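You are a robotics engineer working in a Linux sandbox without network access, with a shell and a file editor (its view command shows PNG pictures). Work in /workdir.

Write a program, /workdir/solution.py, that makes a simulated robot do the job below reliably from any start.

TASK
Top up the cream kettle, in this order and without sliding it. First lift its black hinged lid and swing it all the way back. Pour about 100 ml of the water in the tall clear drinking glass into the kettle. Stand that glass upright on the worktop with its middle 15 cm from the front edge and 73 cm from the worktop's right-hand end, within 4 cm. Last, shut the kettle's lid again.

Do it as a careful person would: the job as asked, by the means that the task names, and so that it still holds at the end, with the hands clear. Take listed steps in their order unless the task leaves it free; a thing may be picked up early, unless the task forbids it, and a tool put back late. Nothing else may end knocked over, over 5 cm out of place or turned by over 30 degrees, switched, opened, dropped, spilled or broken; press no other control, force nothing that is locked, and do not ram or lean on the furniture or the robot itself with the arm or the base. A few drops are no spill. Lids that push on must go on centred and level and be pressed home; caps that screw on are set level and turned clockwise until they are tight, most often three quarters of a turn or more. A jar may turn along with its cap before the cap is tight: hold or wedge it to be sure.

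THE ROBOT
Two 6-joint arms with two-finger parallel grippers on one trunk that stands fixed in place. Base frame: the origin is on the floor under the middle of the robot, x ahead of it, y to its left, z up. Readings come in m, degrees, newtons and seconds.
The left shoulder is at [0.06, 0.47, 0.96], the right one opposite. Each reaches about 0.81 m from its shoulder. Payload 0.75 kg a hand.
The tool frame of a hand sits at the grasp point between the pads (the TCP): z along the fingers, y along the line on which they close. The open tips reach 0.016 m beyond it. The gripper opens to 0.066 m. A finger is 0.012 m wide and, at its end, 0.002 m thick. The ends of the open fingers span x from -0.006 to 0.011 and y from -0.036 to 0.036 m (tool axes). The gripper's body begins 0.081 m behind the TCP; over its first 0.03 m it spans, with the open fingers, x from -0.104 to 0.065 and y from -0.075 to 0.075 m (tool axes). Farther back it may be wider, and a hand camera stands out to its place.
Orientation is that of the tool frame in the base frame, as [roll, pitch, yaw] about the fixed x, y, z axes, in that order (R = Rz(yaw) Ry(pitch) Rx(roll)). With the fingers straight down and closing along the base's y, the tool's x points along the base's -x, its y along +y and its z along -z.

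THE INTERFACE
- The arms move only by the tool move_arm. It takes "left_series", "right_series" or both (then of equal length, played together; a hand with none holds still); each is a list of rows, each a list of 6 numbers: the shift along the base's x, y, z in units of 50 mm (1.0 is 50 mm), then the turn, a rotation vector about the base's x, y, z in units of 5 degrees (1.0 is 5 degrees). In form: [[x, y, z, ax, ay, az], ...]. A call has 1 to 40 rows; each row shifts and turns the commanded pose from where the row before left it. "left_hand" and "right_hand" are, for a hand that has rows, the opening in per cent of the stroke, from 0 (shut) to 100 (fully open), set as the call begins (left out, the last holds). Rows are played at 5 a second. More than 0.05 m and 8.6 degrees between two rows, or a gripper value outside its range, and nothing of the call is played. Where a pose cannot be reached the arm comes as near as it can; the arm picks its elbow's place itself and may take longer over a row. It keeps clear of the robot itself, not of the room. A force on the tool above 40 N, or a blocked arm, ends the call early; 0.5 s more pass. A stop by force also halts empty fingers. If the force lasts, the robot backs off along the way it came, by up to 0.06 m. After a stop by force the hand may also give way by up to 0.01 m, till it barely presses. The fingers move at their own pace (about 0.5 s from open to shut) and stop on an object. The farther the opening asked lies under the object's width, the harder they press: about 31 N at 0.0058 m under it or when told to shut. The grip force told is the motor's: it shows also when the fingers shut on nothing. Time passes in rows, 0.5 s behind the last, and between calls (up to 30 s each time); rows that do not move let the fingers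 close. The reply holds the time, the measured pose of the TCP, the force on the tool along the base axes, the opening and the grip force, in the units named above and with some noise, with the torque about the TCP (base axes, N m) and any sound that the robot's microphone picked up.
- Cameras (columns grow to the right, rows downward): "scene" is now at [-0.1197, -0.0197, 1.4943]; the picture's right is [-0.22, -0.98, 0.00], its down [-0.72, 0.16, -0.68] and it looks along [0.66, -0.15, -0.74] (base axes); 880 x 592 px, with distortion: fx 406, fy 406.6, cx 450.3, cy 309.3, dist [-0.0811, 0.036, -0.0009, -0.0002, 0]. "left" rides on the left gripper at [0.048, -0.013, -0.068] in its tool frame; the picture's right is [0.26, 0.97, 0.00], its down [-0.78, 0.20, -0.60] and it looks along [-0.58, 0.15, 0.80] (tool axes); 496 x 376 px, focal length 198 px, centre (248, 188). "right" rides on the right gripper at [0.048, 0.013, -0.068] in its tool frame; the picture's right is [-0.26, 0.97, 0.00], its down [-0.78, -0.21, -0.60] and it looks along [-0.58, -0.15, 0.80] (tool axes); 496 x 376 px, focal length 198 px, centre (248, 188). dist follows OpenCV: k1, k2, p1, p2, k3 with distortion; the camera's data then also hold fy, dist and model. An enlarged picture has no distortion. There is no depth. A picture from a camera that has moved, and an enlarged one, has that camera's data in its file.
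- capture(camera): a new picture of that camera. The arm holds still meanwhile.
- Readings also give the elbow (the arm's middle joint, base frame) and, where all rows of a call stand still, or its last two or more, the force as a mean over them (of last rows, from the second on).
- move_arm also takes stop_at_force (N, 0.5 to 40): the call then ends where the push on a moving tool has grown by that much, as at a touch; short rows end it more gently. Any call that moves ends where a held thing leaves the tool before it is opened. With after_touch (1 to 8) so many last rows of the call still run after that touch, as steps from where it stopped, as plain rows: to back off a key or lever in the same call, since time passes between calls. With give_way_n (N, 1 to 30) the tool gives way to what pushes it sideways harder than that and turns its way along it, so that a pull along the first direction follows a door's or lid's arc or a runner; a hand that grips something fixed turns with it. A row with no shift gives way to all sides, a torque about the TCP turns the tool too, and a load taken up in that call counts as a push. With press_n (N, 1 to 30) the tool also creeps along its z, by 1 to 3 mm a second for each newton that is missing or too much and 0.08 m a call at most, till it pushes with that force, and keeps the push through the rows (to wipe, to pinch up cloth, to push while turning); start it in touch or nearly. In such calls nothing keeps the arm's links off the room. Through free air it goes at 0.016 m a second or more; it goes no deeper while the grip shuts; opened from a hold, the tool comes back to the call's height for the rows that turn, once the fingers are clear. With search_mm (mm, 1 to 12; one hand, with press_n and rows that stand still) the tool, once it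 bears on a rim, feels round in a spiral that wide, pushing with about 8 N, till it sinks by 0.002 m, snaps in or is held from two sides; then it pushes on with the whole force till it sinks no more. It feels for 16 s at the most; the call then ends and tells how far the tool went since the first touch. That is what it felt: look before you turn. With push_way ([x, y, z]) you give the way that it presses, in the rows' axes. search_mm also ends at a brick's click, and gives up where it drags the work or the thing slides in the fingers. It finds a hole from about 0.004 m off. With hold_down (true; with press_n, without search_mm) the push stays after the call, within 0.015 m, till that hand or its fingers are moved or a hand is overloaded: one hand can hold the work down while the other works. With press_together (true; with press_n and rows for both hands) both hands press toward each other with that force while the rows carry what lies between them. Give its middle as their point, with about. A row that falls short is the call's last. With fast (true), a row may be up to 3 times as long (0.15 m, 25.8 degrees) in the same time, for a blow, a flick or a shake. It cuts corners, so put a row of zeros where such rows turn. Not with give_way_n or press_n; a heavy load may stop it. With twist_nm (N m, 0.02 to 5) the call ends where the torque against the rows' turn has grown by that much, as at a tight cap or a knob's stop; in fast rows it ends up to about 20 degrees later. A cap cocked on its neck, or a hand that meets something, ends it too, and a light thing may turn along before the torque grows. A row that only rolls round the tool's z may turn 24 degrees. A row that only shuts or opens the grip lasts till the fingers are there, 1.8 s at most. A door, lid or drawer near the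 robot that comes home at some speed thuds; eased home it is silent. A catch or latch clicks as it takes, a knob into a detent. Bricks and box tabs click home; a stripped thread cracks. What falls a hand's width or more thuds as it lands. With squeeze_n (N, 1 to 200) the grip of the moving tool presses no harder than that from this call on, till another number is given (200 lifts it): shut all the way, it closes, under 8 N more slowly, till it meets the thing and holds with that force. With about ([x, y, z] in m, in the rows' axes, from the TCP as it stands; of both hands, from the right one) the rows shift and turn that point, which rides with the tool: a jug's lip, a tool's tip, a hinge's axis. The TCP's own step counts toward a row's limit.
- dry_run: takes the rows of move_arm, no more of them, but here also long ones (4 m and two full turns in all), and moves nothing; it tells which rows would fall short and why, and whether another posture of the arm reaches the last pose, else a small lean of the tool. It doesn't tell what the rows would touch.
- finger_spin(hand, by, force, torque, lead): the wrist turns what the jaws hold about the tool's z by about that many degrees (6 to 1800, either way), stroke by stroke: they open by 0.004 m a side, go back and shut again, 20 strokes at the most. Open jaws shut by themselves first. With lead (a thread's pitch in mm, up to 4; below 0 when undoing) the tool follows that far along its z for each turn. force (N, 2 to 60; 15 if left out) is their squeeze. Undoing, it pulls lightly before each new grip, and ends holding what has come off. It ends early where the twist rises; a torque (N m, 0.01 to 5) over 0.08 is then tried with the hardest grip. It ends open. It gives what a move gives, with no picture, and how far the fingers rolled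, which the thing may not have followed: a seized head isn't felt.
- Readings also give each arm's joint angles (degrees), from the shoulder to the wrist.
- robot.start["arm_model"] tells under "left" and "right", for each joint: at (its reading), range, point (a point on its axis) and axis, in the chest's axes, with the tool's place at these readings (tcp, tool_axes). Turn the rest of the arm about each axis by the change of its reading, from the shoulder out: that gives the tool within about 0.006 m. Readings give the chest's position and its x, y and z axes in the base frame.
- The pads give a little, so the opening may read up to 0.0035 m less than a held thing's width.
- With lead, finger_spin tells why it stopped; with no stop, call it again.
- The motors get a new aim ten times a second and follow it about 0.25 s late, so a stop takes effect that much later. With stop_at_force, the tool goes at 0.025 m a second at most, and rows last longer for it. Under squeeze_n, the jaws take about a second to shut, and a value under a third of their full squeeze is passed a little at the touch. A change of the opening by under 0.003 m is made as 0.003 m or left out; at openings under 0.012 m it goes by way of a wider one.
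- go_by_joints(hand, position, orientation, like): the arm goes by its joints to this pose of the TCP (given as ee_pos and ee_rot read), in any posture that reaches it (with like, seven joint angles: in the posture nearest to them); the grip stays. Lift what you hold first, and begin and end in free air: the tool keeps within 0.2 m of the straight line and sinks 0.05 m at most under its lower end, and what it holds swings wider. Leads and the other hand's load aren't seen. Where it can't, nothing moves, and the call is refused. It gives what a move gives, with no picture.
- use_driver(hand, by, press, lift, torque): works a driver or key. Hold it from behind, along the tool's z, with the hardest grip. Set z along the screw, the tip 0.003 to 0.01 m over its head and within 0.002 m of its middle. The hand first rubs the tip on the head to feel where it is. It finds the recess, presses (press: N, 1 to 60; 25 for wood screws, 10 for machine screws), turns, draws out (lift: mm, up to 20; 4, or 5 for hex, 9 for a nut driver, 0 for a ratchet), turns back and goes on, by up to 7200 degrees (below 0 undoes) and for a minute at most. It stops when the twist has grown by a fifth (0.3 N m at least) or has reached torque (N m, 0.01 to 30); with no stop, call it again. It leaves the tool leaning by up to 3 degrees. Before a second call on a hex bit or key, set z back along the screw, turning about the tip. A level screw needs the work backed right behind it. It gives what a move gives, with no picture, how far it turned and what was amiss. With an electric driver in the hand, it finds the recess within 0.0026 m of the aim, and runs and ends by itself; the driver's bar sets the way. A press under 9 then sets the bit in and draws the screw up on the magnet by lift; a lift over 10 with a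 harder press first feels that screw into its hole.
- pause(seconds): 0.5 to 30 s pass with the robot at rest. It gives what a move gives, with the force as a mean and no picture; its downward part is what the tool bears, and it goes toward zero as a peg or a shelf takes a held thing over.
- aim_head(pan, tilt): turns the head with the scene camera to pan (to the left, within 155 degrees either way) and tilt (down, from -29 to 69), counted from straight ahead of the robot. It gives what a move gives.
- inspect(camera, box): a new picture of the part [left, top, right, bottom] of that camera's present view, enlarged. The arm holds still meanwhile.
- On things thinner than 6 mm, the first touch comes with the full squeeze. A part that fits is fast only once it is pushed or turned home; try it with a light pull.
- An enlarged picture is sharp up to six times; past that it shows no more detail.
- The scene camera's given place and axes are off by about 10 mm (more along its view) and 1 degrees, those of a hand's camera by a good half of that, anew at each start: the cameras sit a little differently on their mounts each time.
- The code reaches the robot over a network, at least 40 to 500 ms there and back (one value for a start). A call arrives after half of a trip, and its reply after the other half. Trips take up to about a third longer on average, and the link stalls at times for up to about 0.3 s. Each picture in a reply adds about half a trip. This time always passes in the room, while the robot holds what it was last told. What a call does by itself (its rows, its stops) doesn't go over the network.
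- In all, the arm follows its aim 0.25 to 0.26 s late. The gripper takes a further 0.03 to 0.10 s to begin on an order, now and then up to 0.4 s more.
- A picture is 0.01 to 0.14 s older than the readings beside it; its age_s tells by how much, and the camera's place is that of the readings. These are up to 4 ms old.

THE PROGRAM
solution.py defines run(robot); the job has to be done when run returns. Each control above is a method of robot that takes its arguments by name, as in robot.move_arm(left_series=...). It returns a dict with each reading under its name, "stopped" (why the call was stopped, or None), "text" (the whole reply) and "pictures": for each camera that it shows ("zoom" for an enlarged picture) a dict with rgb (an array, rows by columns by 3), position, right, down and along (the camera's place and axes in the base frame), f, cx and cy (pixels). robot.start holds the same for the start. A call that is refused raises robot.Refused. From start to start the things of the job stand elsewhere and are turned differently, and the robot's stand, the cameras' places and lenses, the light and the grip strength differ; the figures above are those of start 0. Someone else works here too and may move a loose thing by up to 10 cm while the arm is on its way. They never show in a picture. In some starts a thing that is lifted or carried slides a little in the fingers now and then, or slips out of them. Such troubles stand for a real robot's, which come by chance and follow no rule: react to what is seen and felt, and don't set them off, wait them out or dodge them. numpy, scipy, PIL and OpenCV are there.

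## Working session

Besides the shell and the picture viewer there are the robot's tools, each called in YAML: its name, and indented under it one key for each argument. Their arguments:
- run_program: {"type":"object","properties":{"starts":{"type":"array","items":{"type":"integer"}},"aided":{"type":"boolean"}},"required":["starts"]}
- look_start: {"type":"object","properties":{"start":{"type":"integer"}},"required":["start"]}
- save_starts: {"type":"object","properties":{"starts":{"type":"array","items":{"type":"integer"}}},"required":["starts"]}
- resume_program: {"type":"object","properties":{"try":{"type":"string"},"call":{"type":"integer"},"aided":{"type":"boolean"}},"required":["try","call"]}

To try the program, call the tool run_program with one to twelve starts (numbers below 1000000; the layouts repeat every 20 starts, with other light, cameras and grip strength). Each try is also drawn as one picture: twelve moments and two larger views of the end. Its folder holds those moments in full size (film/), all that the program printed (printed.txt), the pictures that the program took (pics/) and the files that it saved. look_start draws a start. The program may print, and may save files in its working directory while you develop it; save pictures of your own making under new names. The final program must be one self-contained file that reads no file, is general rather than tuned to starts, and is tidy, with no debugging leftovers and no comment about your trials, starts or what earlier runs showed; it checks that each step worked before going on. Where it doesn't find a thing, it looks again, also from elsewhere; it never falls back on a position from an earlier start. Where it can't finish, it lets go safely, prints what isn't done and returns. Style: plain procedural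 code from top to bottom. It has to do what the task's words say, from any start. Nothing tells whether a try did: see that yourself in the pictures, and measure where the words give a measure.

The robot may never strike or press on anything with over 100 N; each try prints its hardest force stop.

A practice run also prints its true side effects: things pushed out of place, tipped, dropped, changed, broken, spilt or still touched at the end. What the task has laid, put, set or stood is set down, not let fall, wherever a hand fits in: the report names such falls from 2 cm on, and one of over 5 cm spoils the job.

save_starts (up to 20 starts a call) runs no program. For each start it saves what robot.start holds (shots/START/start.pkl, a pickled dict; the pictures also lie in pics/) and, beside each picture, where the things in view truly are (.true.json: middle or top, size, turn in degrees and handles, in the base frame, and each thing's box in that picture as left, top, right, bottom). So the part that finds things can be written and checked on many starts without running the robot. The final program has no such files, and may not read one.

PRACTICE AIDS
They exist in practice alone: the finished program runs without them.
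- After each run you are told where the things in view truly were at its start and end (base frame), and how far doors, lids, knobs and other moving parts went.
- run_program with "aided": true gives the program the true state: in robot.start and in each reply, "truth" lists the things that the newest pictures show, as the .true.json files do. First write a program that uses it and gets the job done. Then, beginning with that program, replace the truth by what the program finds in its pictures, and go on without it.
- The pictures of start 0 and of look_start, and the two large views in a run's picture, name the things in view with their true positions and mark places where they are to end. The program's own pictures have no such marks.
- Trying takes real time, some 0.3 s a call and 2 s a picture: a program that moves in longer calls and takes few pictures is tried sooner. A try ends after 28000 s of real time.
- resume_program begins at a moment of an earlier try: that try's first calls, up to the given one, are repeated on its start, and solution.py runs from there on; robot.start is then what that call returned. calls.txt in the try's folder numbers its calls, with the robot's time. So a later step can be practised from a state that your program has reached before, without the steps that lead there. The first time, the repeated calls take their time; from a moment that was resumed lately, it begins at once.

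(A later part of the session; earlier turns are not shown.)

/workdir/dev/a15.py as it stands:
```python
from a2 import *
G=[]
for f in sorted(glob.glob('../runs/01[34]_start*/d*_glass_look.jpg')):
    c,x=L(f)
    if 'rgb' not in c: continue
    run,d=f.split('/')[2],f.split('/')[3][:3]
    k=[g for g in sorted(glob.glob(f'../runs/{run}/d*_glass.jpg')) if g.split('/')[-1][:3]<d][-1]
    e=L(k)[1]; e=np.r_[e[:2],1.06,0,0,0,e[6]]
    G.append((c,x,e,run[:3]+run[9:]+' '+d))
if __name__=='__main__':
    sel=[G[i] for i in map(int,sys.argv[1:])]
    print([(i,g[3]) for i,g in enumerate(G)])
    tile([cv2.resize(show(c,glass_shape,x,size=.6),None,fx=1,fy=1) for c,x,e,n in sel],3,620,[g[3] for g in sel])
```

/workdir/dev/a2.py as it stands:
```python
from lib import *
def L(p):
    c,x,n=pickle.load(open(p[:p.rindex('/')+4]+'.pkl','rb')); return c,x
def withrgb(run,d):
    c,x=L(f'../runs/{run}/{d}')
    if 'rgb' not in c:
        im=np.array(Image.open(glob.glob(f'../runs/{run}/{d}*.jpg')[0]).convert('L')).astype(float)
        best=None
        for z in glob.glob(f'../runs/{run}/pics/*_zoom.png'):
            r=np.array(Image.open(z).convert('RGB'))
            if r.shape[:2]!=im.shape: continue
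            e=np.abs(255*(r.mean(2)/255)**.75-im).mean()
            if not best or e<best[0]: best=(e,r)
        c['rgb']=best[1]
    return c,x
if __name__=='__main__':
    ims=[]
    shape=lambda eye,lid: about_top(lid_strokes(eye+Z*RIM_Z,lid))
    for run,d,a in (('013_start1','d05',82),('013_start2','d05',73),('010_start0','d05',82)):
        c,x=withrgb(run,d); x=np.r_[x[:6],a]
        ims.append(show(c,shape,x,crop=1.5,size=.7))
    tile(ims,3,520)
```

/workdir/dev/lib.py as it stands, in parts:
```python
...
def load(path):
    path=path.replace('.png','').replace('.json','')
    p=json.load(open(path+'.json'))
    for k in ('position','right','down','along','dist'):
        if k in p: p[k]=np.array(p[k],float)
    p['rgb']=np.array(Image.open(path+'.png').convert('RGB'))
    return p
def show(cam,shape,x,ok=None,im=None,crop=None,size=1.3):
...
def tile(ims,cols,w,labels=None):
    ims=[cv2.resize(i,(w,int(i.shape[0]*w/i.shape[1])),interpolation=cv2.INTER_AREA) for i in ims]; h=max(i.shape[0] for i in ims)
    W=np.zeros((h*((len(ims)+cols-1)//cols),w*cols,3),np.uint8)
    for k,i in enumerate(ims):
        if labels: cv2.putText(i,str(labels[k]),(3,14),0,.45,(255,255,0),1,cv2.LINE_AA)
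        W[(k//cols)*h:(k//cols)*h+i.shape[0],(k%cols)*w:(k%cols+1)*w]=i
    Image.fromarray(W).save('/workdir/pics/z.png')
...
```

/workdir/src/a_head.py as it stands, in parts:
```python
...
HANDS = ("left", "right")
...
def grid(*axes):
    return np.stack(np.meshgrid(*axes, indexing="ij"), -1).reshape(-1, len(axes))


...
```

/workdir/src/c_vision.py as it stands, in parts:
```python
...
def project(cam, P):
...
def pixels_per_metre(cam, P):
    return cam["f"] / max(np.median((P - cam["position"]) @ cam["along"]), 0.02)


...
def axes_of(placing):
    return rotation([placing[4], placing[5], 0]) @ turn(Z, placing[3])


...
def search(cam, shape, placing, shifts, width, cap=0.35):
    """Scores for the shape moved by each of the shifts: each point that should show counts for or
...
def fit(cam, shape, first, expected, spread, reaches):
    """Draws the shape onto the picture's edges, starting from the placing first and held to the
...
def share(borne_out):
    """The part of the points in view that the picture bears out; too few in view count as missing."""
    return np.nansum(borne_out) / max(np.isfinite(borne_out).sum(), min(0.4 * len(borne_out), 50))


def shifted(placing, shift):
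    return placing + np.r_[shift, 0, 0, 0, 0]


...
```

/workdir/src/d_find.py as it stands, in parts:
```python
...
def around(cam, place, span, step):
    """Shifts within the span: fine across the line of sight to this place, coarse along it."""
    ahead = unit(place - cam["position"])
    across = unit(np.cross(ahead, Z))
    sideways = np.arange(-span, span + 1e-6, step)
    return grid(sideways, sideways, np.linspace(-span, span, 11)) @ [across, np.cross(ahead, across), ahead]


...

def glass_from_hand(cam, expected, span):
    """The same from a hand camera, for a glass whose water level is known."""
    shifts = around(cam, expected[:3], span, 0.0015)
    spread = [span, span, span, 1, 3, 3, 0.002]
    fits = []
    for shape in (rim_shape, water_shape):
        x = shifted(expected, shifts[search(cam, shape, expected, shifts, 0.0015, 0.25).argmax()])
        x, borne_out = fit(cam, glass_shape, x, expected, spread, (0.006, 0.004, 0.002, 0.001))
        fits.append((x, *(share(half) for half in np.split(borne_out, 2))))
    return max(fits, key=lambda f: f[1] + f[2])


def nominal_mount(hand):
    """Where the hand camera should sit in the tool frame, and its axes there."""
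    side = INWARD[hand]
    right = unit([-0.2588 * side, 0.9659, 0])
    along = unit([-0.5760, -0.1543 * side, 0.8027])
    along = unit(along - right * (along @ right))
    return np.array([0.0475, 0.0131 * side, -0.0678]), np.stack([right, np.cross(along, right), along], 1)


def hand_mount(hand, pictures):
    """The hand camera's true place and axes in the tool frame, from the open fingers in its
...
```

View /workdir/pics/z.png

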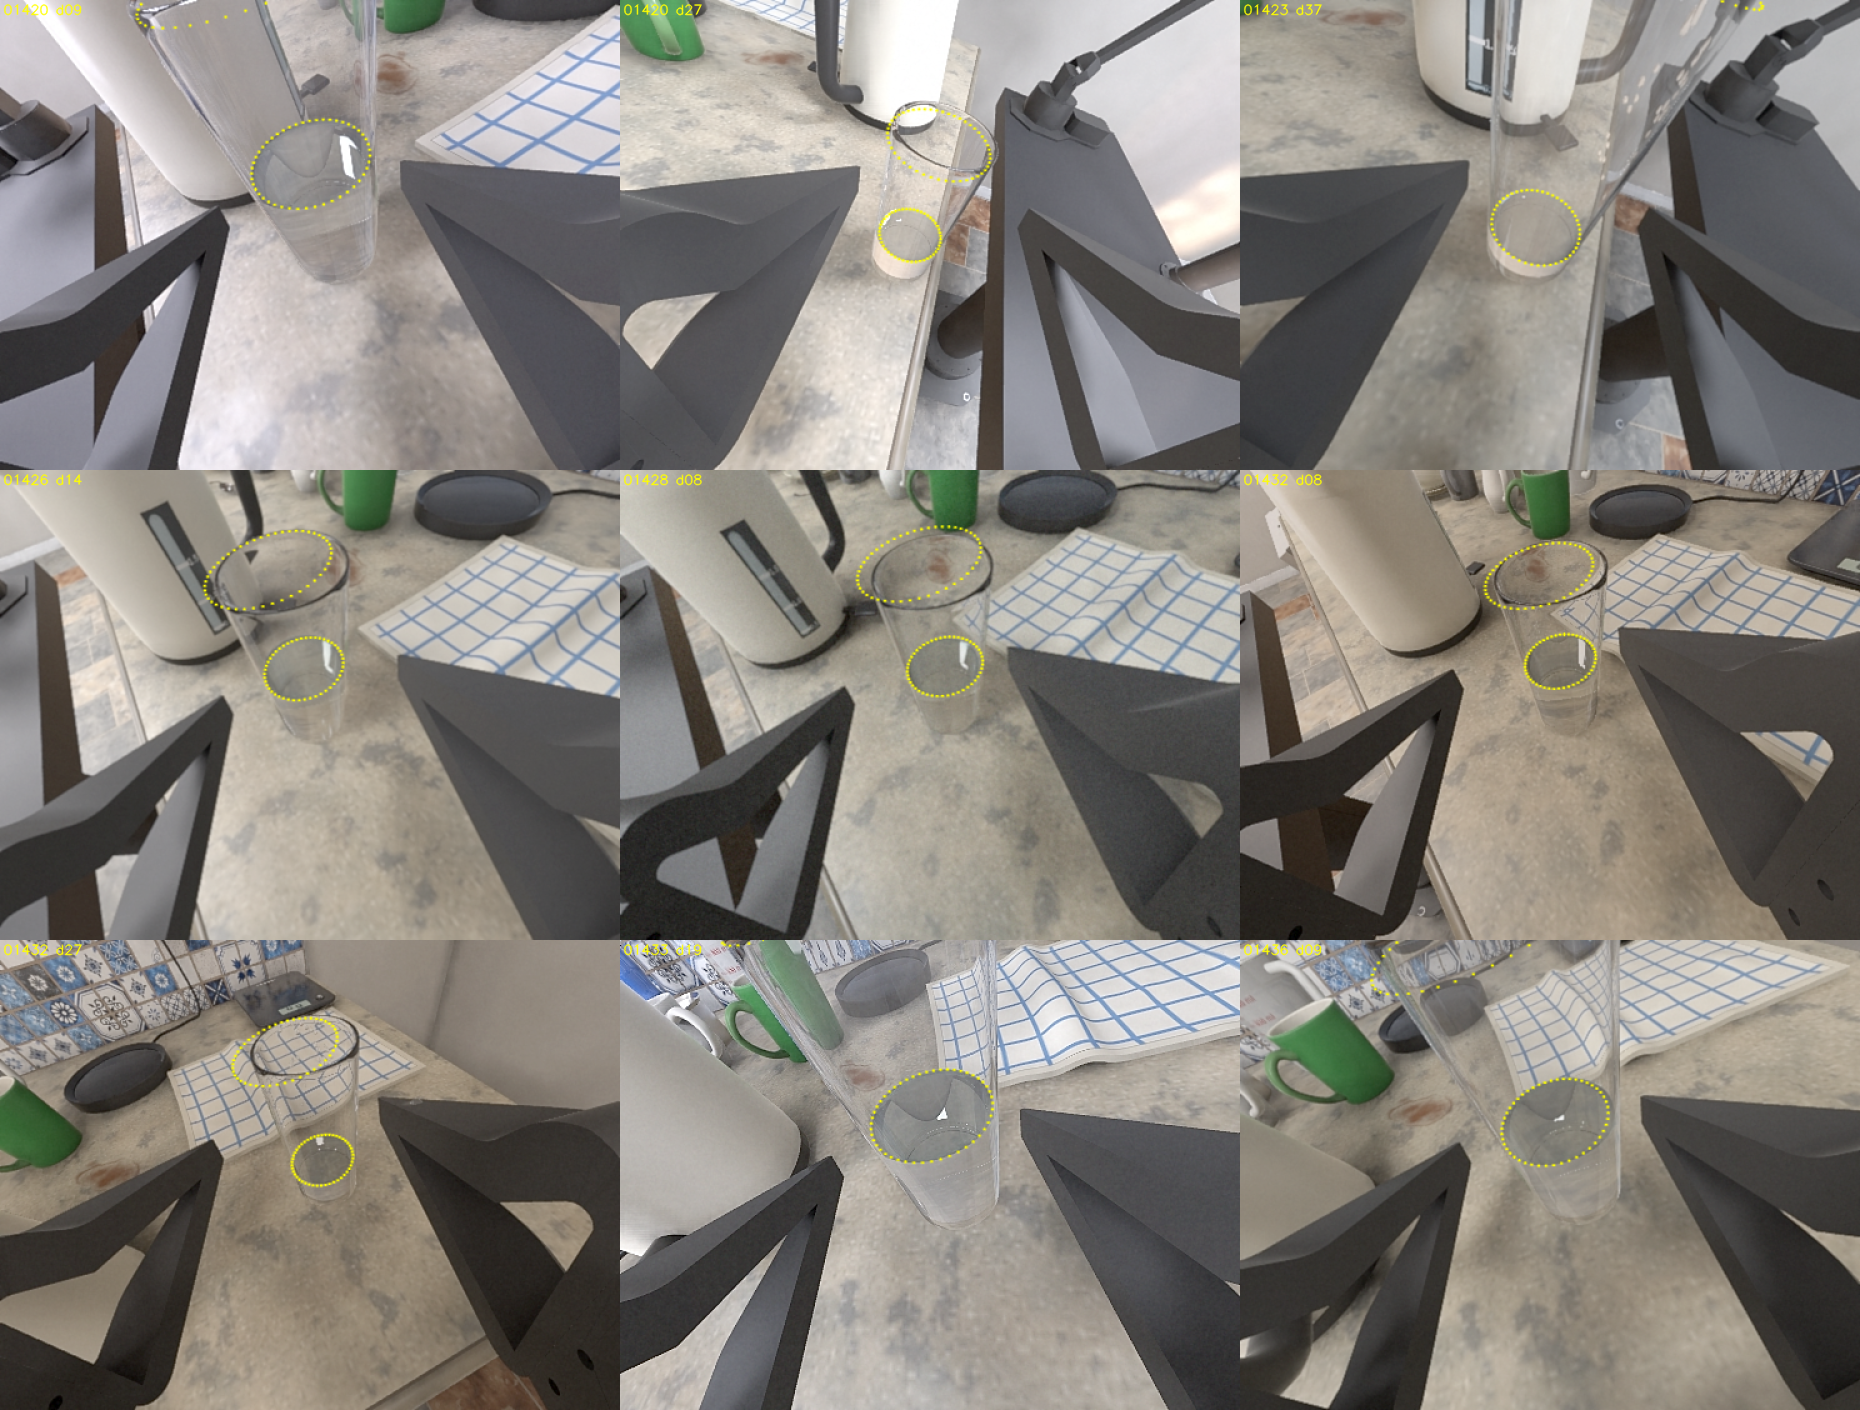

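```bash
cd /workdir && python3 - <<'E'
s=open('src/c_vision.py').read()
a=s.index('def glass_from_hand'); b=s.index('def nominal_mount')
s=s[:a]+'''def glass_from_hand(cam, expected, span, lean):
    """The same from a hand camera, for a glass whose water level is known. Either ring is sought
    first, and then the other for every lean that the glass may seem to have."""
    shifts = around(cam, expected[:3], span, 0.0015)
    leans = grid(*[np.linspace(-2.4, 2.4, 21) * lean] * 2, [0])
    sways = np.cross(np.radians(leans), axes_of(expected)[:, 2]) * expected[6]
    fits = []
    for first, second, way in ((rim_shape, water_shape, -1), (water_shape, rim_shape, 1)):
        x = shifted(expected, shifts[search(cam, first, expected, shifts, 0.0015, 0.25).argmax()])
        x = fit(cam, first, x, expected, [span] * 3 + [0.01, 0.01, 0.01, 1e-4], (0.003, 0.002))[0]
        k = (search(cam, second, x, way * sways, 0.0015, 0.25) - ((leans / lean) ** 2).sum(1) / 2).argmax()
        x = x + np.r_[sways[k] * (way > 0), 0, leans[k, :2], 0]
        x, borne_out = fit(cam, glass_shape, x, expected, [span] * 3 + [1, lean, lean, 0.002], (0.004, 0.003, 0.002, 0.001))
        fits.append((x, *(share(half) for half in np.split(borne_out, 2))))
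    return max(fits, key=lambda f: f[1] + f[2])


'''+s[b:]
open('src/c_vision.py','w').write(s)
E
cd dev && cat > a16.py <<'E'
from a15 import *
ims=[];lab=[];prev=None
for c,x,e,n in G:
    far=c['position'][2]-.91>.2; t=time.time()
    if far: y,a,b=glass_from_hand(c,e,.024,4)
    else: y,a,b=glass_from_hand(c,prev,.009,1)
    prev=y; grip=y[:3]-axes_of(y)[:,2]*.06-e[:3]+Z*.06
    print(n,'far ' if far else 'near',f'{a:.2f} {b:.2f}',(grip*1000).round(1),y[4:6].round(1),round(1000*(y[6]-e[6]),1),f'{time.time()-t:.1f}s')
    if far:
        u=project(c,y[:3]-Z*.05); h=90
        ims.append(cv2.warpAffine(show(c,glass_shape,y,size=.5),np.array([[150/h,0,150-u[0]*150/h],[0,150/h,150-u[1]*150/h]]),(300,300),flags=cv2.INTER_CUBIC)); lab.append(n)
tile(ims,7,270,lab)
E
python3 a16.py
```

```text
Traceback (most recent call last):
  File "<stdin>", line 2, in <module>
ValueError: substring not found
Traceback (most recent call last):
  File "/workdir/dev/a16.py", line 5, in <module>
    if far: y,a,b=glass_from_hand(c,e,.024,4)
                  ~~~~~~~~~~~~~~~^^^^^^^^^^^^
TypeError: glass_from_hand() takes 3 positional arguments but 4 were given
```

```bash
cd /workdir && python3 - <<'E'
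s=open('src/d_find.py').read()
a=s.index('def glass_from_hand'); b=s.index('def nominal_mount')
s=s[:a]+'''def glass_from_hand(cam, expected, span, lean):
    """The same from a hand camera, for a glass whose water level is known. Either ring is sought
    first, and then the other for every lean that the glass may seem to have."""
    shifts = around(cam, expected[:3], span, 0.0015)
    leans = grid(*[np.linspace(-2.4, 2.4, 21) * lean] * 2, [0])
    sways = np.cross(np.radians(leans), axes_of(expected)[:, 2]) * expected[6]
    fits = []
    for first, second, way in ((rim_shape, water_shape, -1), (water_shape, rim_shape, 1)):
        x = shifted(expected, shifts[search(cam, first, expected, shifts, 0.0015, 0.25).argmax()])
        x = fit(cam, first, x, expected, [span] * 3 + [0.01, 0.01, 0.01, 1e-4], (0.003, 0.002))[0]
        k = (search(cam, second, x, way * sways, 0.0015, 0.25) - ((leans / lean) ** 2).sum(1) / 2).argmax()
        x = x + np.r_[sways[k] * (way > 0), 0, leans[k, :2], 0]
        x, borne_out = fit(cam, glass_shape, x, expected, [span] * 3 + [1, lean, lean, 0.002], (0.004, 0.003, 0.002, 0.001))
        fits.append((x, *(share(half) for half in np.split(borne_out, 2))))
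    return max(fits, key=lambda f: f[1] + f[2])


'''+s[b:]
open('src/d_find.py','w').write(s)
E
cd dev; python3 a16.py
```

```text
0131 d07 far  0.92 0.90 [3.4 7.1 5.1] [ 2.6 -2.1] 0.4 0.3s
0131 d08 near 0.26 0.83 [1.2 4.6 3.8] [ 2.2 -2.5] 0.8 0.1s
0131 d09 near 0.26 0.81 [1.5 4.9 4.2] [ 2.  -2.7] 1.4 0.1s
0131 d15 far  0.48 0.75 [-4.2  3.1 -1.7] [-0.   2.2] -0.7 0.2s
0131 d16 near 0.00 0.67 [-3.2  3.  -0.6] [0.3 2.2] -0.8 0.1s
0131 d17 near 0.00 0.65 [-3.5  2.8 -0.3] [0.7 2.2] -0.8 0.1s
0132 d07 far  0.52 0.71 [ 9.4 -5.   1.6] [0.2 1.3] 0.4 0.2s
0132 d08 near 0.00 0.96 [ 9.5 -5.8  1.4] [0.6 1.3] 0.4 0.1s
0132 d09 near 0.00 0.98 [ 9.5 -5.5  1.1] [0.9 1.1] 0.4 0.1s
0132 d25 far  0.75 0.83 [ 6.4  0.1 -0.1] [ 0.8 -0.9] 0.0 0.2s
0132 d26 near 0.00 0.83 [ 5.  -0.8  0.9] [ 0.8 -0.9] -0.0 0.1s
0132 d27 near 0.00 0.83 [ 4.7 -0.9  1.7] [ 0.9 -0.9] -0.0 0.1s
01420 d08 far  0.79 0.71 [-12.2   3.7  -0. ] [-1.1 -0.8] -0.6 0.2s
01420 d09 near 0.31 0.62 [-11.    6.2  -1.1] [-0.9 -0.8] -1.8 0.1s
01420 d10 near 0.05 0.83 [-11.2   6.5  -1.2] [-0.8 -0.8] -2.8 0.1s
01420 d22 far  0.44 0.60 [ -8.8   2.4 -14.6] [ 3.8 -0.7] -0.3 0.2s
01420 d27 far  0.48 0.60 [ -8.2   2.5 -14. ] [ 3.6 -0.7] -0.2 0.2s
01420 d31 far  0.38 0.60 [ -8.7   2.2 -14.5] [ 3.6 -0.4] 0.1 0.2s
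01420 d36 far  0.44 0.65 [ -9.    3.5 -13.3] [ 2.8 -1.8] 0.2 0.2s
01423 d08 far  0.73 0.83 [-7.3 13.8  2. ] [1.2 1.8] -0.4 0.2s
01423 d09 near 0.60 0.90 [-2.5 11.2  4.4] [1.4 1.3] -1.2 0.1s
01423 d10 near 0.55 0.90 [-2.6 11.   4.6] [1.4 1.2] -1.3 0.1s
01423 d28 far  0.92 0.58 [ 7.3 -5.1 13.3] [ 0.2 -2.7] 0.6 0.2s
01423 d29 near 0.83 0.81 [ 7.1 -1.6 13.2] [ 0.3 -3. ] 0.6 0.1s
01423 d30 near 0.78 0.79 [ 7.1 -1.2 12.3] [ 0.5 -2.7] 0.9 0.1s
01423 d36 far  0.58 0.48 [-12.3  -0.8  -8. ] [0.5 2.1] 0.1 0.2s
01423 d37 near 0.00 0.56 [-13.2  -3.4  -6.7] [0.5 2.2] 0.0 0.1s
01423 d38 near 0.00 0.56 [-11.4  -3.7  -7.9] [0.5 2.2] 0.1 0.1s
01426 d14 far  0.52 0.73 [-13.7   1.   18.2] [5.7 2.8] -0.8 0.2s
01426 d19 far  0.31 0.77 [-14.2   2.7  17.9] [4.8 1. ] -0.3 0.2s
01426 d24 far  0.33 0.75 [-14.1   2.3  17.6] [5.3 0.9] -0.1 0.2s
01428 d08 far  0.65 0.90 [ 0.8 -3.9 15.8] [5.8 2.7] -0.2 0.2s
01428 d13 far  0.71 0.85 [ 0.8 -4.7 15.7] [5.6 2.7] -0.3 0.2s
01428 d18 far  0.71 0.94 [ 0.9 -4.4 15.3] [5.8 2.6] -0.3 0.2s
01428 d23 far  0.73 0.88 [ 0.7 -4.  15.5] [5.9 2.6] -0.2 0.2s
01432 d08 far  0.56 0.94 [ 2.2 -4.4  6.6] [4.  3.4] -0.5 0.2s
01432 d13 far  0.56 0.96 [ 2.7 -4.5  5.9] [3.9 3.5] -0.3 0.2s
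01432 d14 near 0.26 0.94 [ 6.6 -6.6  2.1] [4.4 3.7] -2.0 0.1s
01432 d15 near 0.26 0.96 [ 6.6 -6.6  2.1] [4.8 3.8] -2.3 0.1s
01432 d27 far  0.67 0.88 [ 1.3 -4.8 -4.3] [ 5.3 -0.9] 0.3 0.2s
01432 d32 far  0.85 0.79 [ 1.6 -3.8 -4.3] [ 5.2 -1.1] 0.6 0.2s
01432 d37 far  0.81 0.81 [ 1.7 -4.4 -4.6] [ 5.3 -1. ] 0.6 0.2s
01433 d18 far  0.79 1.00 [  5.1 -10.5  -0.5] [ 0.6 -0.1] 0.3 0.2s
01433 d19 near 0.00 0.98 [  5.4 -10.9   2. ] [ 0.7 -0.5] 0.2 0.1s
01433 d20 near 0.00 1.00 [  5.5 -11.    1.9] [ 0.7 -0.7] 0.2 0.1s
01436 d08 far  0.67 0.81 [-2.7  1.1 -0.5] [-1.3 -0.3] 0.3 0.2s
01436 d09 near 0.00 0.96 [-3.6  1.3 -0.5] [-1.2 -0.6] 0.3 0.1s
01436 d10 near 0.00 0.98 [-3.3  0.8 -0.8] [-1.2 -0.9] 0.3 0.1s
01436 d16 far  0.71 0.71 [-10.5   0.7 -12.4] [2.8 1.6] 0.2 0.2s
01436 d17 near 0.59 0.85 [-11.6  -2.4 -10.5] [2.9 1.1] 0.2 0.1s
01436 d18 near 0.59 0.88 [-11.7  -2.2 -10.5] [3. 1.] 0.1 0.1s
```

View /workdir/pics/z.png

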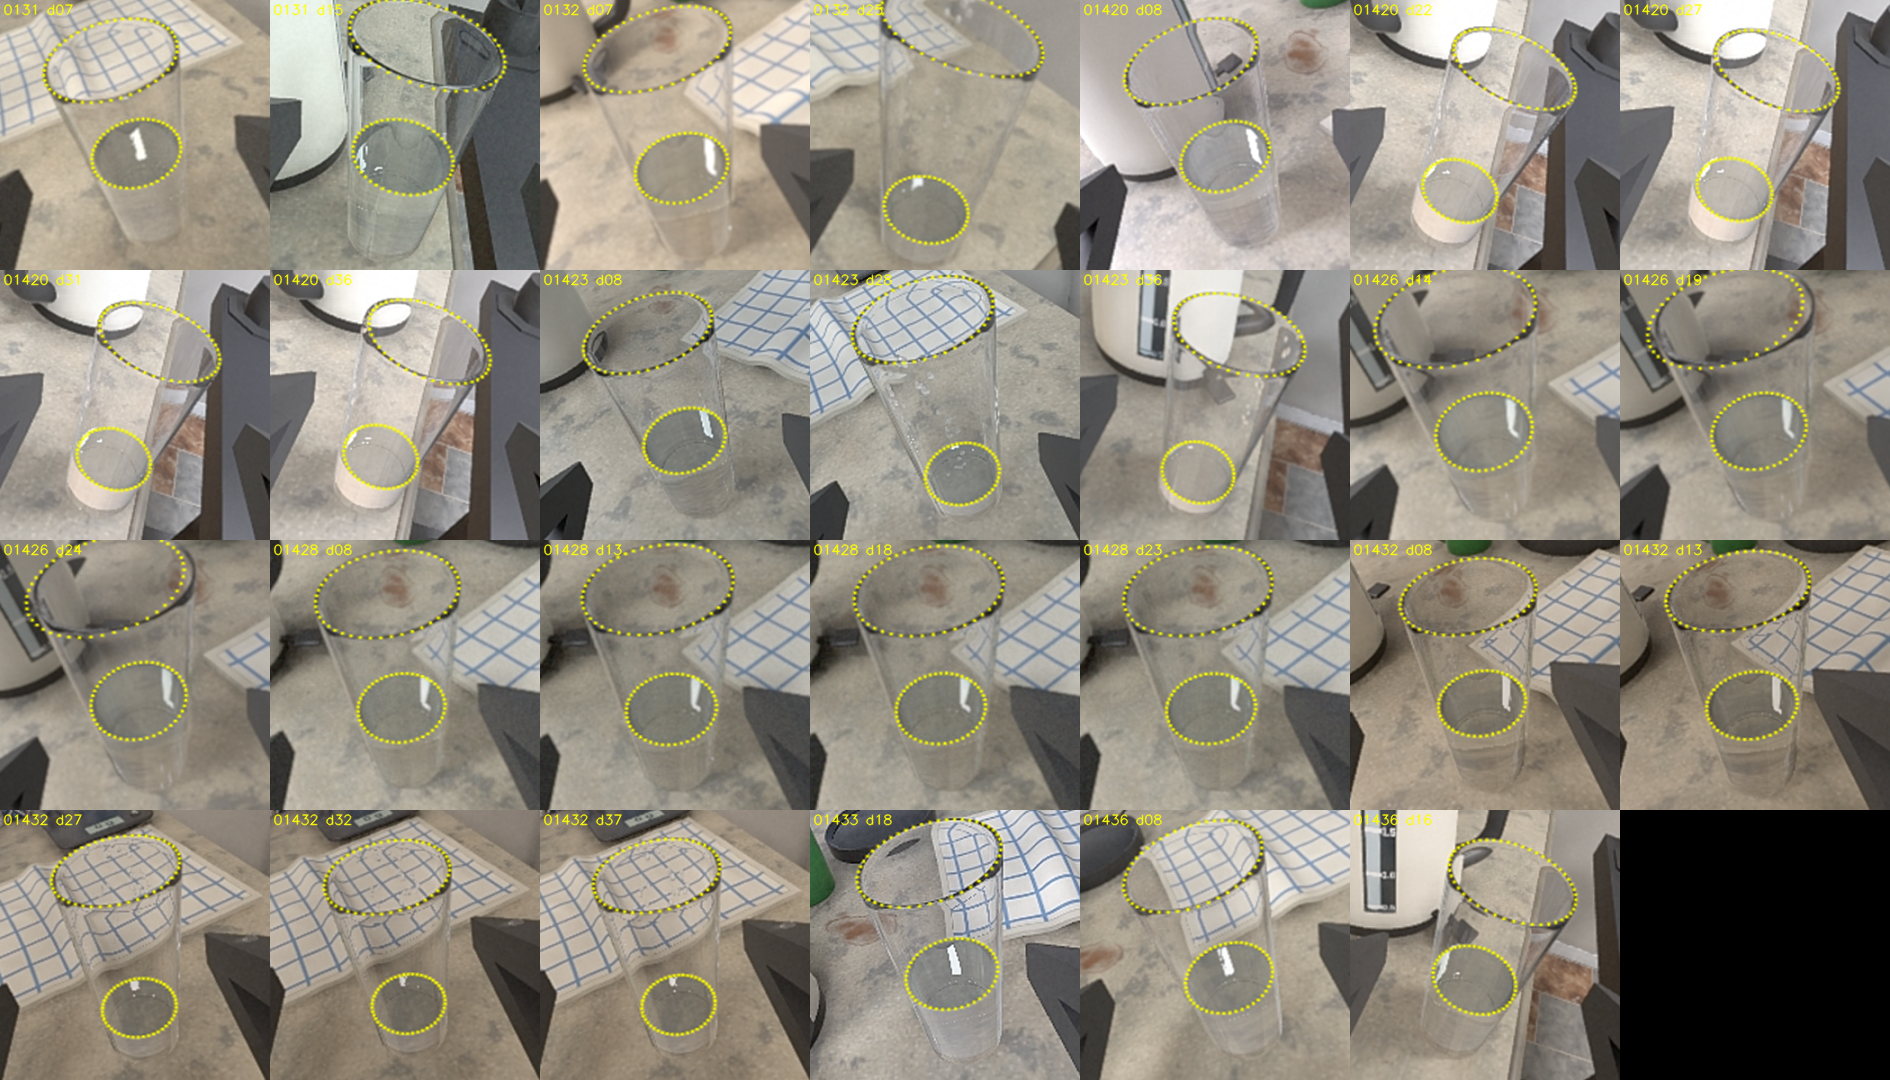

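```bash
cd /workdir && grep "mount" runs/01[345]_start*/log.txt; ls runs/014_start22/pics | head; cd dev; cat > a17.py <<'E'
from a2 import *
for run in sorted(glob.glob('../runs/014_start*')):
    for hand in HANDS:
        fs=sorted(glob.glob(f'{run}/pics/*_{hand}.png')); out=[]
        for f in fs[:7]:
            m=hand_mount(hand,[load(f)]); out.append(f"{f.split('/')[-1][:3]} {((m[0]-nominal_mount(hand)[0])*1000).round().astype(int)} {m[2]:.2f}")
        print(run[-7:],hand,' | '.join(out))
E
python3 a17.py
```

```text
runs/013_start1/log.txt:[13] mount right [-0.0031  0.0026  0.0027] [(0.9868421052631579), (0.631578947368421)]
runs/013_start1/log.txt:[55] mount left [-0.0094  0.0041  0.0039] [(0.9078947368421053), (0.8289473684210527)]
runs/013_start2/log.txt:[13] mount right [-0.0021 -0.0038 -0.0025] [(0.631578947368421), (0.4473684210526316)]
runs/013_start2/log.txt:[15] mount right [-0.0021 -0.0038 -0.0025] [(0.618421052631579), (0.4605263157894737)]
runs/013_start2/log.txt:[30] mount right [-0.0032 -0.0031 -0.0005] [(0.9078947368421053), (0.9605263157894737)]
runs/013_start2/log.txt:[80] mount left [-0.0026  0.0039 -0.0013] [(1.0), (0.9473684210526315)]
runs/014_start20/log.txt:[13] mount left [-0.0001 -0.0048 -0.0021] [(0.9736842105263158), (0.8289473684210527)]
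runs/014_start20/log.txt:[30] mount right [-0.002  -0.0009  0.0028] [(1.0), (0.9473684210526315)]
runs/014_start22/log.txt:[13] mount right [ 0.0018 -0.0016 -0.0086] [(0.7368421052631579), (0.4605263157894737)]
runs/014_start22/log.txt:[15] mount right [ 0.0018 -0.0016 -0.0086] [(0.6973684210526315), (0.5657894736842105)]
runs/014_start22/log.txt:[33] mount right [ 0.0018 -0.0016 -0.0086] [(0.6842105263157895), (0.5)]
runs/014_start22/log.txt:[35] mount right [ 0.0018 -0.0016 -0.0086] [(0.6710526315789473), (0.4605263157894737)]
runs/014_start22/log.txt:[52] mount right [ 0.0018 -0.0016 -0.0086] [(0.631578947368421), (0.4473684210526316)]
runs/014_start22/log.txt:[54] mount right [ 0.0018 -0.0016 -0.0086] [(0.5921052631578947), (0.4868421052631579)]
runs/014_start22/log.txt:[72] mount right [ 0.0018 -0.0016 -0.0086] [(0.4342105263157895), (0.47368421052631576)]
runs/014_start22/log.txt:[74] mount right [ 0.0018 -0.0016 -0.0086] [(0.4868421052631579), (0.5526315789473685)]
runs/014_start23/log.txt:[13] mount right [0.0065 0.0023 0.0003] [(0.9342105263157895), (0.8947368421052632)]
runs/014_start23/log.txt:[106] mount left [-0.0024 -0.0015  0.0025] [(0.9736842105263158), (0.7368421052631579)]
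runs/014_start26/log.txt:[13] mount left [ 0.0016 -0.0026  0.0001] [(0.9868421052631579), (0.5657894736842105)]
runs/014_start26/log.txt:[45] mount right [0.0055 0.0004 0.0038] [(1.0), (1.0)]
runs/014_start28/log.txt:[13] mount left [-0.0042  0.0002 -0.0017] [(0.881578947368421), (0.6842105263157895)]
runs/014_start28/log.txt:[30] mount right [ 0.0056  0.0023 -0.0038] [(1.0), (1.0)]
runs/014_start32/log.txt:[13] mount left [ 0.0002  0.0035 -0.0024] [(1.0), (0.34210526315789475)]
runs/014_start32/log.txt:[30] mount right [-0.0016  0.0042 -0.0061] [(1.0), (1.0)]
runs/014_start33/log.txt:[13] mount left [ 0.0054 -0.0027 -0.0018] [(0.9868421052631579), (0.631578947368421)]
runs/014_start33/log.txt:[61] mount right [-0.0013  0.0006  0.0071] [(0.9736842105263158), (0.9736842105263158)]
runs/014_start36/log.txt:[13] mount left [ 0.0066 -0.0046  0.0044] [(1.0), (0.9473684210526315)]
runs/014_start36/log.txt:[30] mount right [-0.0024 -0.0015  0.0014] [(1.0), (0.9868421052631579)]
000_left.json
000_left.png
000_right.json
000_right.png
000_scene.json
000_scene.png
002_scene.json
002_scene.png
004_scene.json
004_scene.png
start20 left 000 [ 0 -5 -2] 1.00 | 014 [ 0 -5 -2] 0.83 | 016 [ 2 -6  2] 0.36 | 023 [ 5 15 -2] 0.32 | 085 [ 0 -5 -2] 0.82 | 096 [ 0 -5 -2] 0.82 | 103 [ 0 -5 -2] 0.82
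start20 right 000 [-2 -1  3] 0.99 | 036 [-2 -1  3] 0.95 | 040 [-2 -1  3] 1.00 | 043 [-2 -1  3] 0.92
start22 left 000 [-1  1 -3] 0.99
start22 right 000 [-1  0 -2] 0.97 | 014 [ 0 -5 -2] 0.46 | 016 [-1 -1 -1] 0.57 | 036 [ 0 -5 -1] 0.50 | 039 [ 0 -5 -1] 0.46 | 059 [ 1 -5 -2] 0.45 | 062 [ 1 -5 -3] 0.49
start23 left 000 [-2 -2  3] 1.00 | 128 [-2 -1  2] 0.74 | 131 [-3 -1  2] 0.74 | 134 [-3 -1  2] 0.74 | 157 [-2 -1  3] 0.91 | 160 [-2 -1  2] 0.89
start23 right 000 [7 2 0] 0.93 | 014 [6 2 0] 0.89 | 016 [6 3 0] 0.82 | 023 [0 5 0] 0.18 | 035 [6 2 0] 0.97 | 038 [6 3 0] 0.99 | 040 [6 2 0] 0.99
start26 left 000 [ 2 -3  0] 1.00 | 014 [3 2 1] 0.57 | 016 [1 1 5] 0.55 | 029 [3 2 1] 0.58 | 032 [1 1 5] 0.57 | 040 [14 18  3] 0.14
start26 right 000 [6 0 4] 0.92 | 053 [6 1 4] 1.00 | 067 [6 1 4] 1.00 | 081 [5 1 4] 1.00
start28 left 000 [-4  0 -2] 1.00 | 014 [-4  0 -2] 0.68 | 016 [-4  0 -2] 0.63 | 023 [ 2  0 -4] 0.57
start28 right 000 [ 6  2 -4] 0.99 | 036 [ 6  2 -4] 1.00 | 050 [ 6  2 -4] 1.00 | 064 [ 6  2 -4] 1.00 | 078 [ 6  2 -4] 1.00
start32 left 000 [ 0  3 -2] 0.99 | 014 [4 1 0] 0.34 | 016 [ 1 -6  1] 0.30 | 023 [ 8 10  0] 0.11
start32 right 000 [-2  4 -6] 1.00 | 036 [-2  4 -6] 1.00 | 050 [-2  4 -6] 1.00 | 053 [-2  4 -6] 1.00 | 056 [-2  4 -6] 1.00 | 097 [-2  4 -6] 1.00 | 109 [-2  4 -6] 1.00
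start33 left 000 [ 5 -3 -2] 1.00 | 014 [6 1 1] 0.63 | 016 [5 1 3] 0.59 | 023 [ 12 -10   7] 0.24 | 036 [6 1 0] 0.74 | 049 [6 1 0] 0.71 | 052 [5 1 3] 0.51
start33 right 000 [-1  1  7] 1.00 | 075 [-1  1  7] 0.97 | 079 [-1  1  7] 0.93 | 080 [-1  1  7] 0.93
start36 left 000 [ 7 -5  4] 1.00 | 014 [ 7 -5  4] 0.95 | 016 [ 7 -5  4] 0.95 | 023 [ 13 -17   9] 0.26 | 071 [ 9 -4  5] 0.54 | 074 [ 7 -4  4] 0.78 | 075 [ 7 -4  4] 0.78
start36 right 000 [-2 -1  1] 1.00 | 037 [-2 -1  1] 0.99 | 039 [-2 -1  1] 1.00 | 043 [-2 -1  1] 1.00
```

```bash
cd /workdir && for s in 23 36 20 32; do echo == $s; grep -E "tilt|level|poured|\] d[0-9]+ glass \[|near|down|held" runs/014_start$s/log.txt | cut -c1-190; done; cat runs/014_start23/printed.txt | tail -5; grep -i -h "ml" runs/014_start23/*.txt | head
```

```text
== 23
[10] d02 glass [ 0.4617 -0.3735  1.0585  0.0002 -0.0677  0.032   0.0809] 0.938 0.917 145.079
[10] STEP poured 0.0 lid 0 to goal [-0.0293 -0.5235  0.    ]
[27] d07 glass [ 0.4614 -0.3734  1.0588  0.0002 -0.0504  0.0224  0.0809] 0.938 0.938 145.161
[27] STEP poured -0.082 lid 82.0 to goal [-0.0296 -0.5234  0.    ]
[38] d11 held right [  4.6914 -11.4422  -7.2813] [-1.1865 -1.4227  0.0124] 0.854 0.061
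[41] d13 held right [-1.7242  2.4267  6.0024] [ 1.486  -0.5464  0.0008] 0.75 0.061
[45] tilt 81.375 reached 81.236 [ 0.002   0.0029 -0.001 ] []
[48] d15 held right [ 1.1    -3.9627 -6.0319] [-0.6428  0.526  -0.0093] 0.854 0.061
[50] d16 held right [ 1.3727 -0.2409 -2.2215] [-0.4458  0.6115  0.0002] 0.896 0.061
[50] d17 level 0.667 likely 49.181 seen 66.186
[50] poured 78.893 lag 2.041
[53] d19 held right [-7.9271  2.3795 10.1861] [1.9714 0.3881 0.002 ] 0.729 0.061
[57] tilt 83.416 reached 83.676 [0.001  0.0009 0.0022] []
[60] d21 held right [ 4.8996 -6.6905 -8.345 ] [-1.406   0.2072 -0.0074] 0.875 0.061
[62] d22 held right [-0.0603  0.1243 -1.1863] [-0.3868  0.3905 -0.0034] 0.875 0.061
[62] d23 level 0.611 likely 46.016 seen 39.324
[62] poured 105.755 lag 1.173
[64] d24 held right [ 3.2799 -1.9118 -1.3877] [-0.1705  0.0735  0.0017] 0.854 0.061
[67] d25 held right [ 2.5    -1.3714 -3.196 ] [-0.2715  0.0047  0.0005] 0.792 0.061
[68] near [ 0.0008 -0.0004  0.0035] [2.2, -0.6, 4.6]
[69] down [ 0.0006 -0.001  -0.008 ] [0.7, 1.4, 6.4]
[76] d27 glass [ 0.4441 -0.362   1.0586  0.0005 -0.1127  0.1457  0.1195] 0.917 0.854 45.267
[76] STEP poured 99.812 lid 82.0 to goal [-0.0469 -0.512   0.    ]
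[90] d31 held right [ -1.1547  -1.6841 -14.4179] [-1.0662  0.5486 -0.0095] 0.792 0.06
[92] d32 held right [-6.7964  5.4179  6.5992] [ 1.5201 -1.86   -0.0458] 0.917 0.06
[94] d33 held right [ 0.1948 -0.1994  0.0638] [ 0.0537  0.0425 -0.0002] 0.938 0.06
[95] near [ 0.0005 -0.002   0.0001] [4.6, 11.3, 0.4]
[96] down [-0.0009 -0.0006 -0.0001] [0.8, 3.0, 2.2]
[103] d35 glass [ 0.4095  0.1294  1.0573  0.0004  0.2148 -0.1418  0.1213] 0.958 0.583 40.705
[103] STEP poured 104.373 lid 82 to goal [-0.0815 -0.0206  0.    ]
[116] d39 held left [ 5.3391 -5.629   4.0641] [-0.379  -2.022  -0.0616] 0.771 0.061
[118] d40 held left [12.9553  2.8193 -7.8779] [ 0.9855 -0.0672  0.0134] 0.771 0.061
[120] d41 held left [ 2.8583  0.8002 -2.1028] [-0.0506 -0.3684 -0.0005] 0.75 0.061
[121] near [-0.001  -0.0011  0.0035] [-3.0, 1.4, 1.7]
[122] down [ 0.0001  0.0007 -0.0094] [0.1, -1.4, 3.7]
[129] d43 glass [ 0.4739  0.1462  1.0584 -0.      0.0901 -0.1631  0.1209] 0.938 0.646 41.647
[129] STEP poured 103.431 lid 82.0 to goal [-0.0171 -0.0038  0.    ]
[142] d47 glass [ 0.4745  0.1463  1.0579 -0.      0.112  -0.1293  0.1209] 0.917 0.521 41.55
[142] STEP poured 103.529 lid 0 to goal [-0.0165 -0.0037  0.    ]
== 36
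[10] d02 glass [ 0.5077 -0.2373  1.0585  0.     -0.0324 -0.1612  0.0781] 0.979 0.917 152.412
[10] STEP poured 0.0 lid 0 to goal [ 0.0167 -0.3873  0.    ]
[27] d07 glass [ 0.5076 -0.2373  1.0585 -0.     -0.0082 -0.1592  0.0781] 0.979 0.917 152.439
[27] STEP poured -0.028 lid 82 to goal [ 0.0166 -0.3873  0.    ]
[40] d11 held right [11.2692 -4.1987 -1.4167] [ 0.7933  0.5813 -0.0121] 0.917 0.06
[42] d12 held right [-6.8791 -8.3963 -2.069 ] [ 0.6442 -1.6487 -0.0231] 0.958 0.059
[45] d13 held right [ 0.4665  0.4025 -0.3135] [ 0.0416  0.1934 -0.0002] 0.938 0.059
[46] near [-0.0006  0.0001  0.0039] [1.3, 3.4, 1.9]
[47] down [-0.0009  0.0006 -0.0047] [0.1, 3.4, 3.5]
[54] d15 glass [ 0.4103  0.1297  1.0584  0.0004  0.1395 -0.1732  0.0786] 1.0 0.917 150.995
[54] STEP poured 1.417 lid 82 to goal [-0.0807 -0.0203  0.    ]
[64] d19 held left [7.2434 7.4527 8.5409] [-0.9731 -0.6511 -0.0043] 0.854 0.059
[67] d21 held left [ 4.2734 -3.2172 -8.299 ] [0.3069 0.8654 0.0174] 0.854 0.059
[71] tilt 80.47 reached 80.755 [ 0.0008 -0.0011  0.0017] []
[74] d23 held left [10.0083 17.4566 -7.1348] [-1.868   1.2427  0.0028] 0.625 0.058
[76] d24 held left [ 4.6259  1.7256 -6.81  ] [-0.7466 -3.2836  0.0168] 0.646 0.058
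[76] d25 level 0.304 likely 53.076 seen 53.132
[76] poured 99.335 lag 0.0
[78] d26 held left [-9.4743 -4.6918  9.0921] [-2.5689 -1.509  -0.0164] 0.833 0.058
[80] d27 held left [-3.1846 -0.8163  2.0095] [-0.4507 -0.0173 -0.0001] 0.812 0.058
[81] near [-0.001   0.0014  0.0034] [2.2, 0.3, 2.6]
[82] down [ 0.0012 -0.0002 -0.0044] [2.0, 0.7, 4.8]
[89] d29 glass [ 0.4849  0.1489  1.0582 -0.      0.0224 -0.2103  0.1139] 0.958 0.896 59.778
[89] STEP poured 92.634 lid 82 to goal [-0.0061 -0.0011  0.    ]
[102] d33 glass [ 0.4849  0.1488  1.0582  0.0001  0.0262 -0.1857  0.1138] 0.958 0.854 59.921
[102] STEP poured 92.49 lid 0 to goal [-0.0061 -0.0012  0.    ]
== 20
[10] d02 glass [ 0.4501 -0.2512  1.0584  0.0002 -0.0401 -0.2117  0.0667] 0.979 0.875 181.93
[10] STEP poured 0.0 lid 0 to goal [ 0.0091 -0.4012  0.    ]
[27] d07 glass [ 0.4501 -0.2511  1.0585  0.0001 -0.0302 -0.2167  0.0667] 0.979 0.875 181.976
[27] STEP poured -0.046 lid 81 to goal [ 0.0091 -0.4011  0.    ]
[40] d11 held right [10.7302 -6.3436  0.1455] [-1.2739  0.0874 -0.0029] 0.917 0.06
[43] d13 held right [-1.488   0.9203  2.0135] [0.9151 0.0165 0.0138] 0.875 0.06
[47] tilt 77.082 reached 77.078 [0.0002 0.0011 0.003 ] []
[50] d15 held right [ 1.2653 -1.6243 -1.6313] [-0.4304 -0.0717  0.0014] 0.938 0.06
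[52] d16 held right [ 1.3734 -0.303  -1.6657] [-0.3617 -0.0573 -0.    ] 0.917 0.06
[52] d17 level 0.522 likely 84.968 seen 84.335
[52] poured 97.596 lag -0.07
[54] d18 held right [-0.5434 -0.0195  0.4324] [ 1.3883 -0.105   0.0141] 0.958 0.06
[56] d19 held right [ 4.0419  1.9497 -5.3492] [ 0.5119  0.1631 -0.0001] 0.917 0.06
[57] near [ 0.0009  0.0002 -0.0044] [11.8, 18.0, -6.1]
[58] down [ 0.0005 -0.0005 -0.0081] [7.8, 13.1, -2.0]
[65] d21 glass [ 0.3395  0.1841  1.0584 -0.0001  0.1724 -0.0664  0.1033] 0.979 0.958 87.294
[65] STEP poured 94.636 lid 82.0 to goal [-0.1015  0.0341  0.    ]
[77] d26 glass [ 0.3396  0.1841  1.0583 -0.      0.148  -0.0747  0.1033] 0.979 0.938 87.129
[77] STEP poured 94.801 lid 82.0 to goal [-0.1014  0.0341  0.    ]
[84] d30 glass [ 0.3399  0.1843  1.058  -0.0001  0.1299 -0.0905  0.1034] 0.979 0.938 86.903
[84] STEP poured 95.027 lid 82.0 to goal [-0.1011  0.0343  0.    ]
[95] d35 glass [ 0.3397  0.1842  1.0582  0.      0.1377 -0.083   0.1034] 0.979 0.938 87.012
[95] STEP poured 94.918 lid 82.0 to goal [-0.1013  0.0342  0.    ]
== 32
[10] d02 glass [ 0.5273 -0.3491  1.0586  0.0001  0.0112 -0.15    0.0722] 0.958 0.958 167.754
[10] STEP poured 0.0 lid 0 to goal [ 0.0363 -0.5011  0.    ]
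[27] d07 glass [ 0.5274 -0.3491  1.0585  0.0001  0.001  -0.1487  0.0722] 0.958 0.917 167.753
[27] STEP poured 0.001 lid 82.0 to goal [ 0.0364 -0.5011  0.    ]
[40] d12 glass [ 0.5273 -0.3491  1.0586  0.0001  0.0141 -0.1428  0.0722] 0.958 0.938 167.776
[40] STEP poured -0.023 lid 82.0 to goal [ 0.0363 -0.5011  0.    ]
[51] d16 held right [-1.3701  4.4708 -9.5256] [-1.4499 -1.6615  0.0045] 0.875 0.061
[54] d18 held right [-3.5183  0.0734  2.7401] [-0.0929  0.0013 -0.0011] 0.812 0.061
[58] tilt 78.669 reached 78.791 [-0.0008  0.0016  0.0018] []
[61] d20 held right [ 2.7073 -2.95   -2.8108] [ 0.5716 -0.4371  0.003 ] 0.854 0.061
[63] d21 held right [ 1.2162 -0.2219 -1.4037] [ 0.1476 -0.2065  0.0009] 0.854 0.061
[63] d22 level 0.929 likely 69.684 seen 71.913
[63] poured 95.841 lag 0.254
[65] d23 held right [ 1.1847 -0.9612 -0.0278] [ 0.1489 -0.2008 -0.0004] 0.896 0.061
[67] d24 held right [ 0.8762 -0.2225 -0.949 ] [-0.0457 -0.2141  0.0004] 0.875 0.061
[68] near [ 0.0003 -0.0018  0.0013] [-0.2, 2.1, 2.8]
[69] down [-0.0006  0.0008 -0.0064] [0.4, -1.8, 5.4]
[76] d26 glass [ 0.524  -0.3416  1.0596 -0.0001 -0.008  -0.0758  0.1074] 0.958 0.958 76.677
[76] STEP poured 91.076 lid 82.0 to goal [ 0.033  -0.4936  0.    ]
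[89] d31 glass [ 0.5239 -0.3415  1.0597 -0.     -0.0047 -0.0703  0.1074] 0.958 0.958 76.722
[89] STEP poured 91.031 lid 82.0 to goal [ 0.0329 -0.4935  0.    ]
[101] d36 glass [ 0.5238 -0.3415  1.0597 -0.      0.0066 -0.0728  0.1073] 0.958 0.958 76.755
[101] STEP poured 90.999 lid 82.0 to goal [ 0.0328 -0.4935  0.    ]
done
```

```bash
cd /workdir/dev && cat > a18.py <<'E'
from a2 import *
ims=[];lab=[]
for run,d in (('014_start23','d39'),('014_start23','d40'),('014_start23','d41'),('014_start23','d43'),('014_start36','d21'),('014_start36','d23'),('014_start36','d24'),('014_start36','d26')):
    c,x=L(f'../runs/{run}/{d}'); u=project(c,x[:3]); h=190
    im=show(c,rim_shape,x,size=.8)
    ims.append(cv2.warpAffine(im,np.array([[230/h,0,230-u[0]*230/h],[0,230/h,230-(u[1]+60)*230/h]]),(460,460),flags=cv2.INTER_CUBIC)); lab.append(run+d); print(x,pixels_per_metre(c,x[None,:3]))
tile(ims,4,460,lab)
E
python3 a18.py
```

```text
[ 0.4035  0.1175  1.0773 -0.      1.577  -0.8984  0.    ] 2867.282833333108
[ 0.5001  0.1535  1.087   0.      0.5942 -0.8171  0.    ] 2839.721705385769
[ 0.4948  0.152   1.0723 -0.      0.0046 -0.5838  0.    ] 2862.426235946732
[ 0.4739  0.1462  1.0584 -0.      0.0901 -0.1631  0.1209] 3004.92016285218
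[ 0.5686  0.1681  1.2424 -0.      1.2491  0.2769  0.    ] 2823.9733836408923
[ 0.4113  0.1529  1.0943 -0.0001 -2.9822  2.0709  0.    ] 2850.6931897118257
[ 0.4156  0.1314  1.0684 -0.0005 -1.0308 -3.2431  0.    ] 2856.9064946476283
[ 0.4811  0.1454  1.0971  0.0002 -2.3505 -1.7461  0.    ] 2931.1628921405763
```

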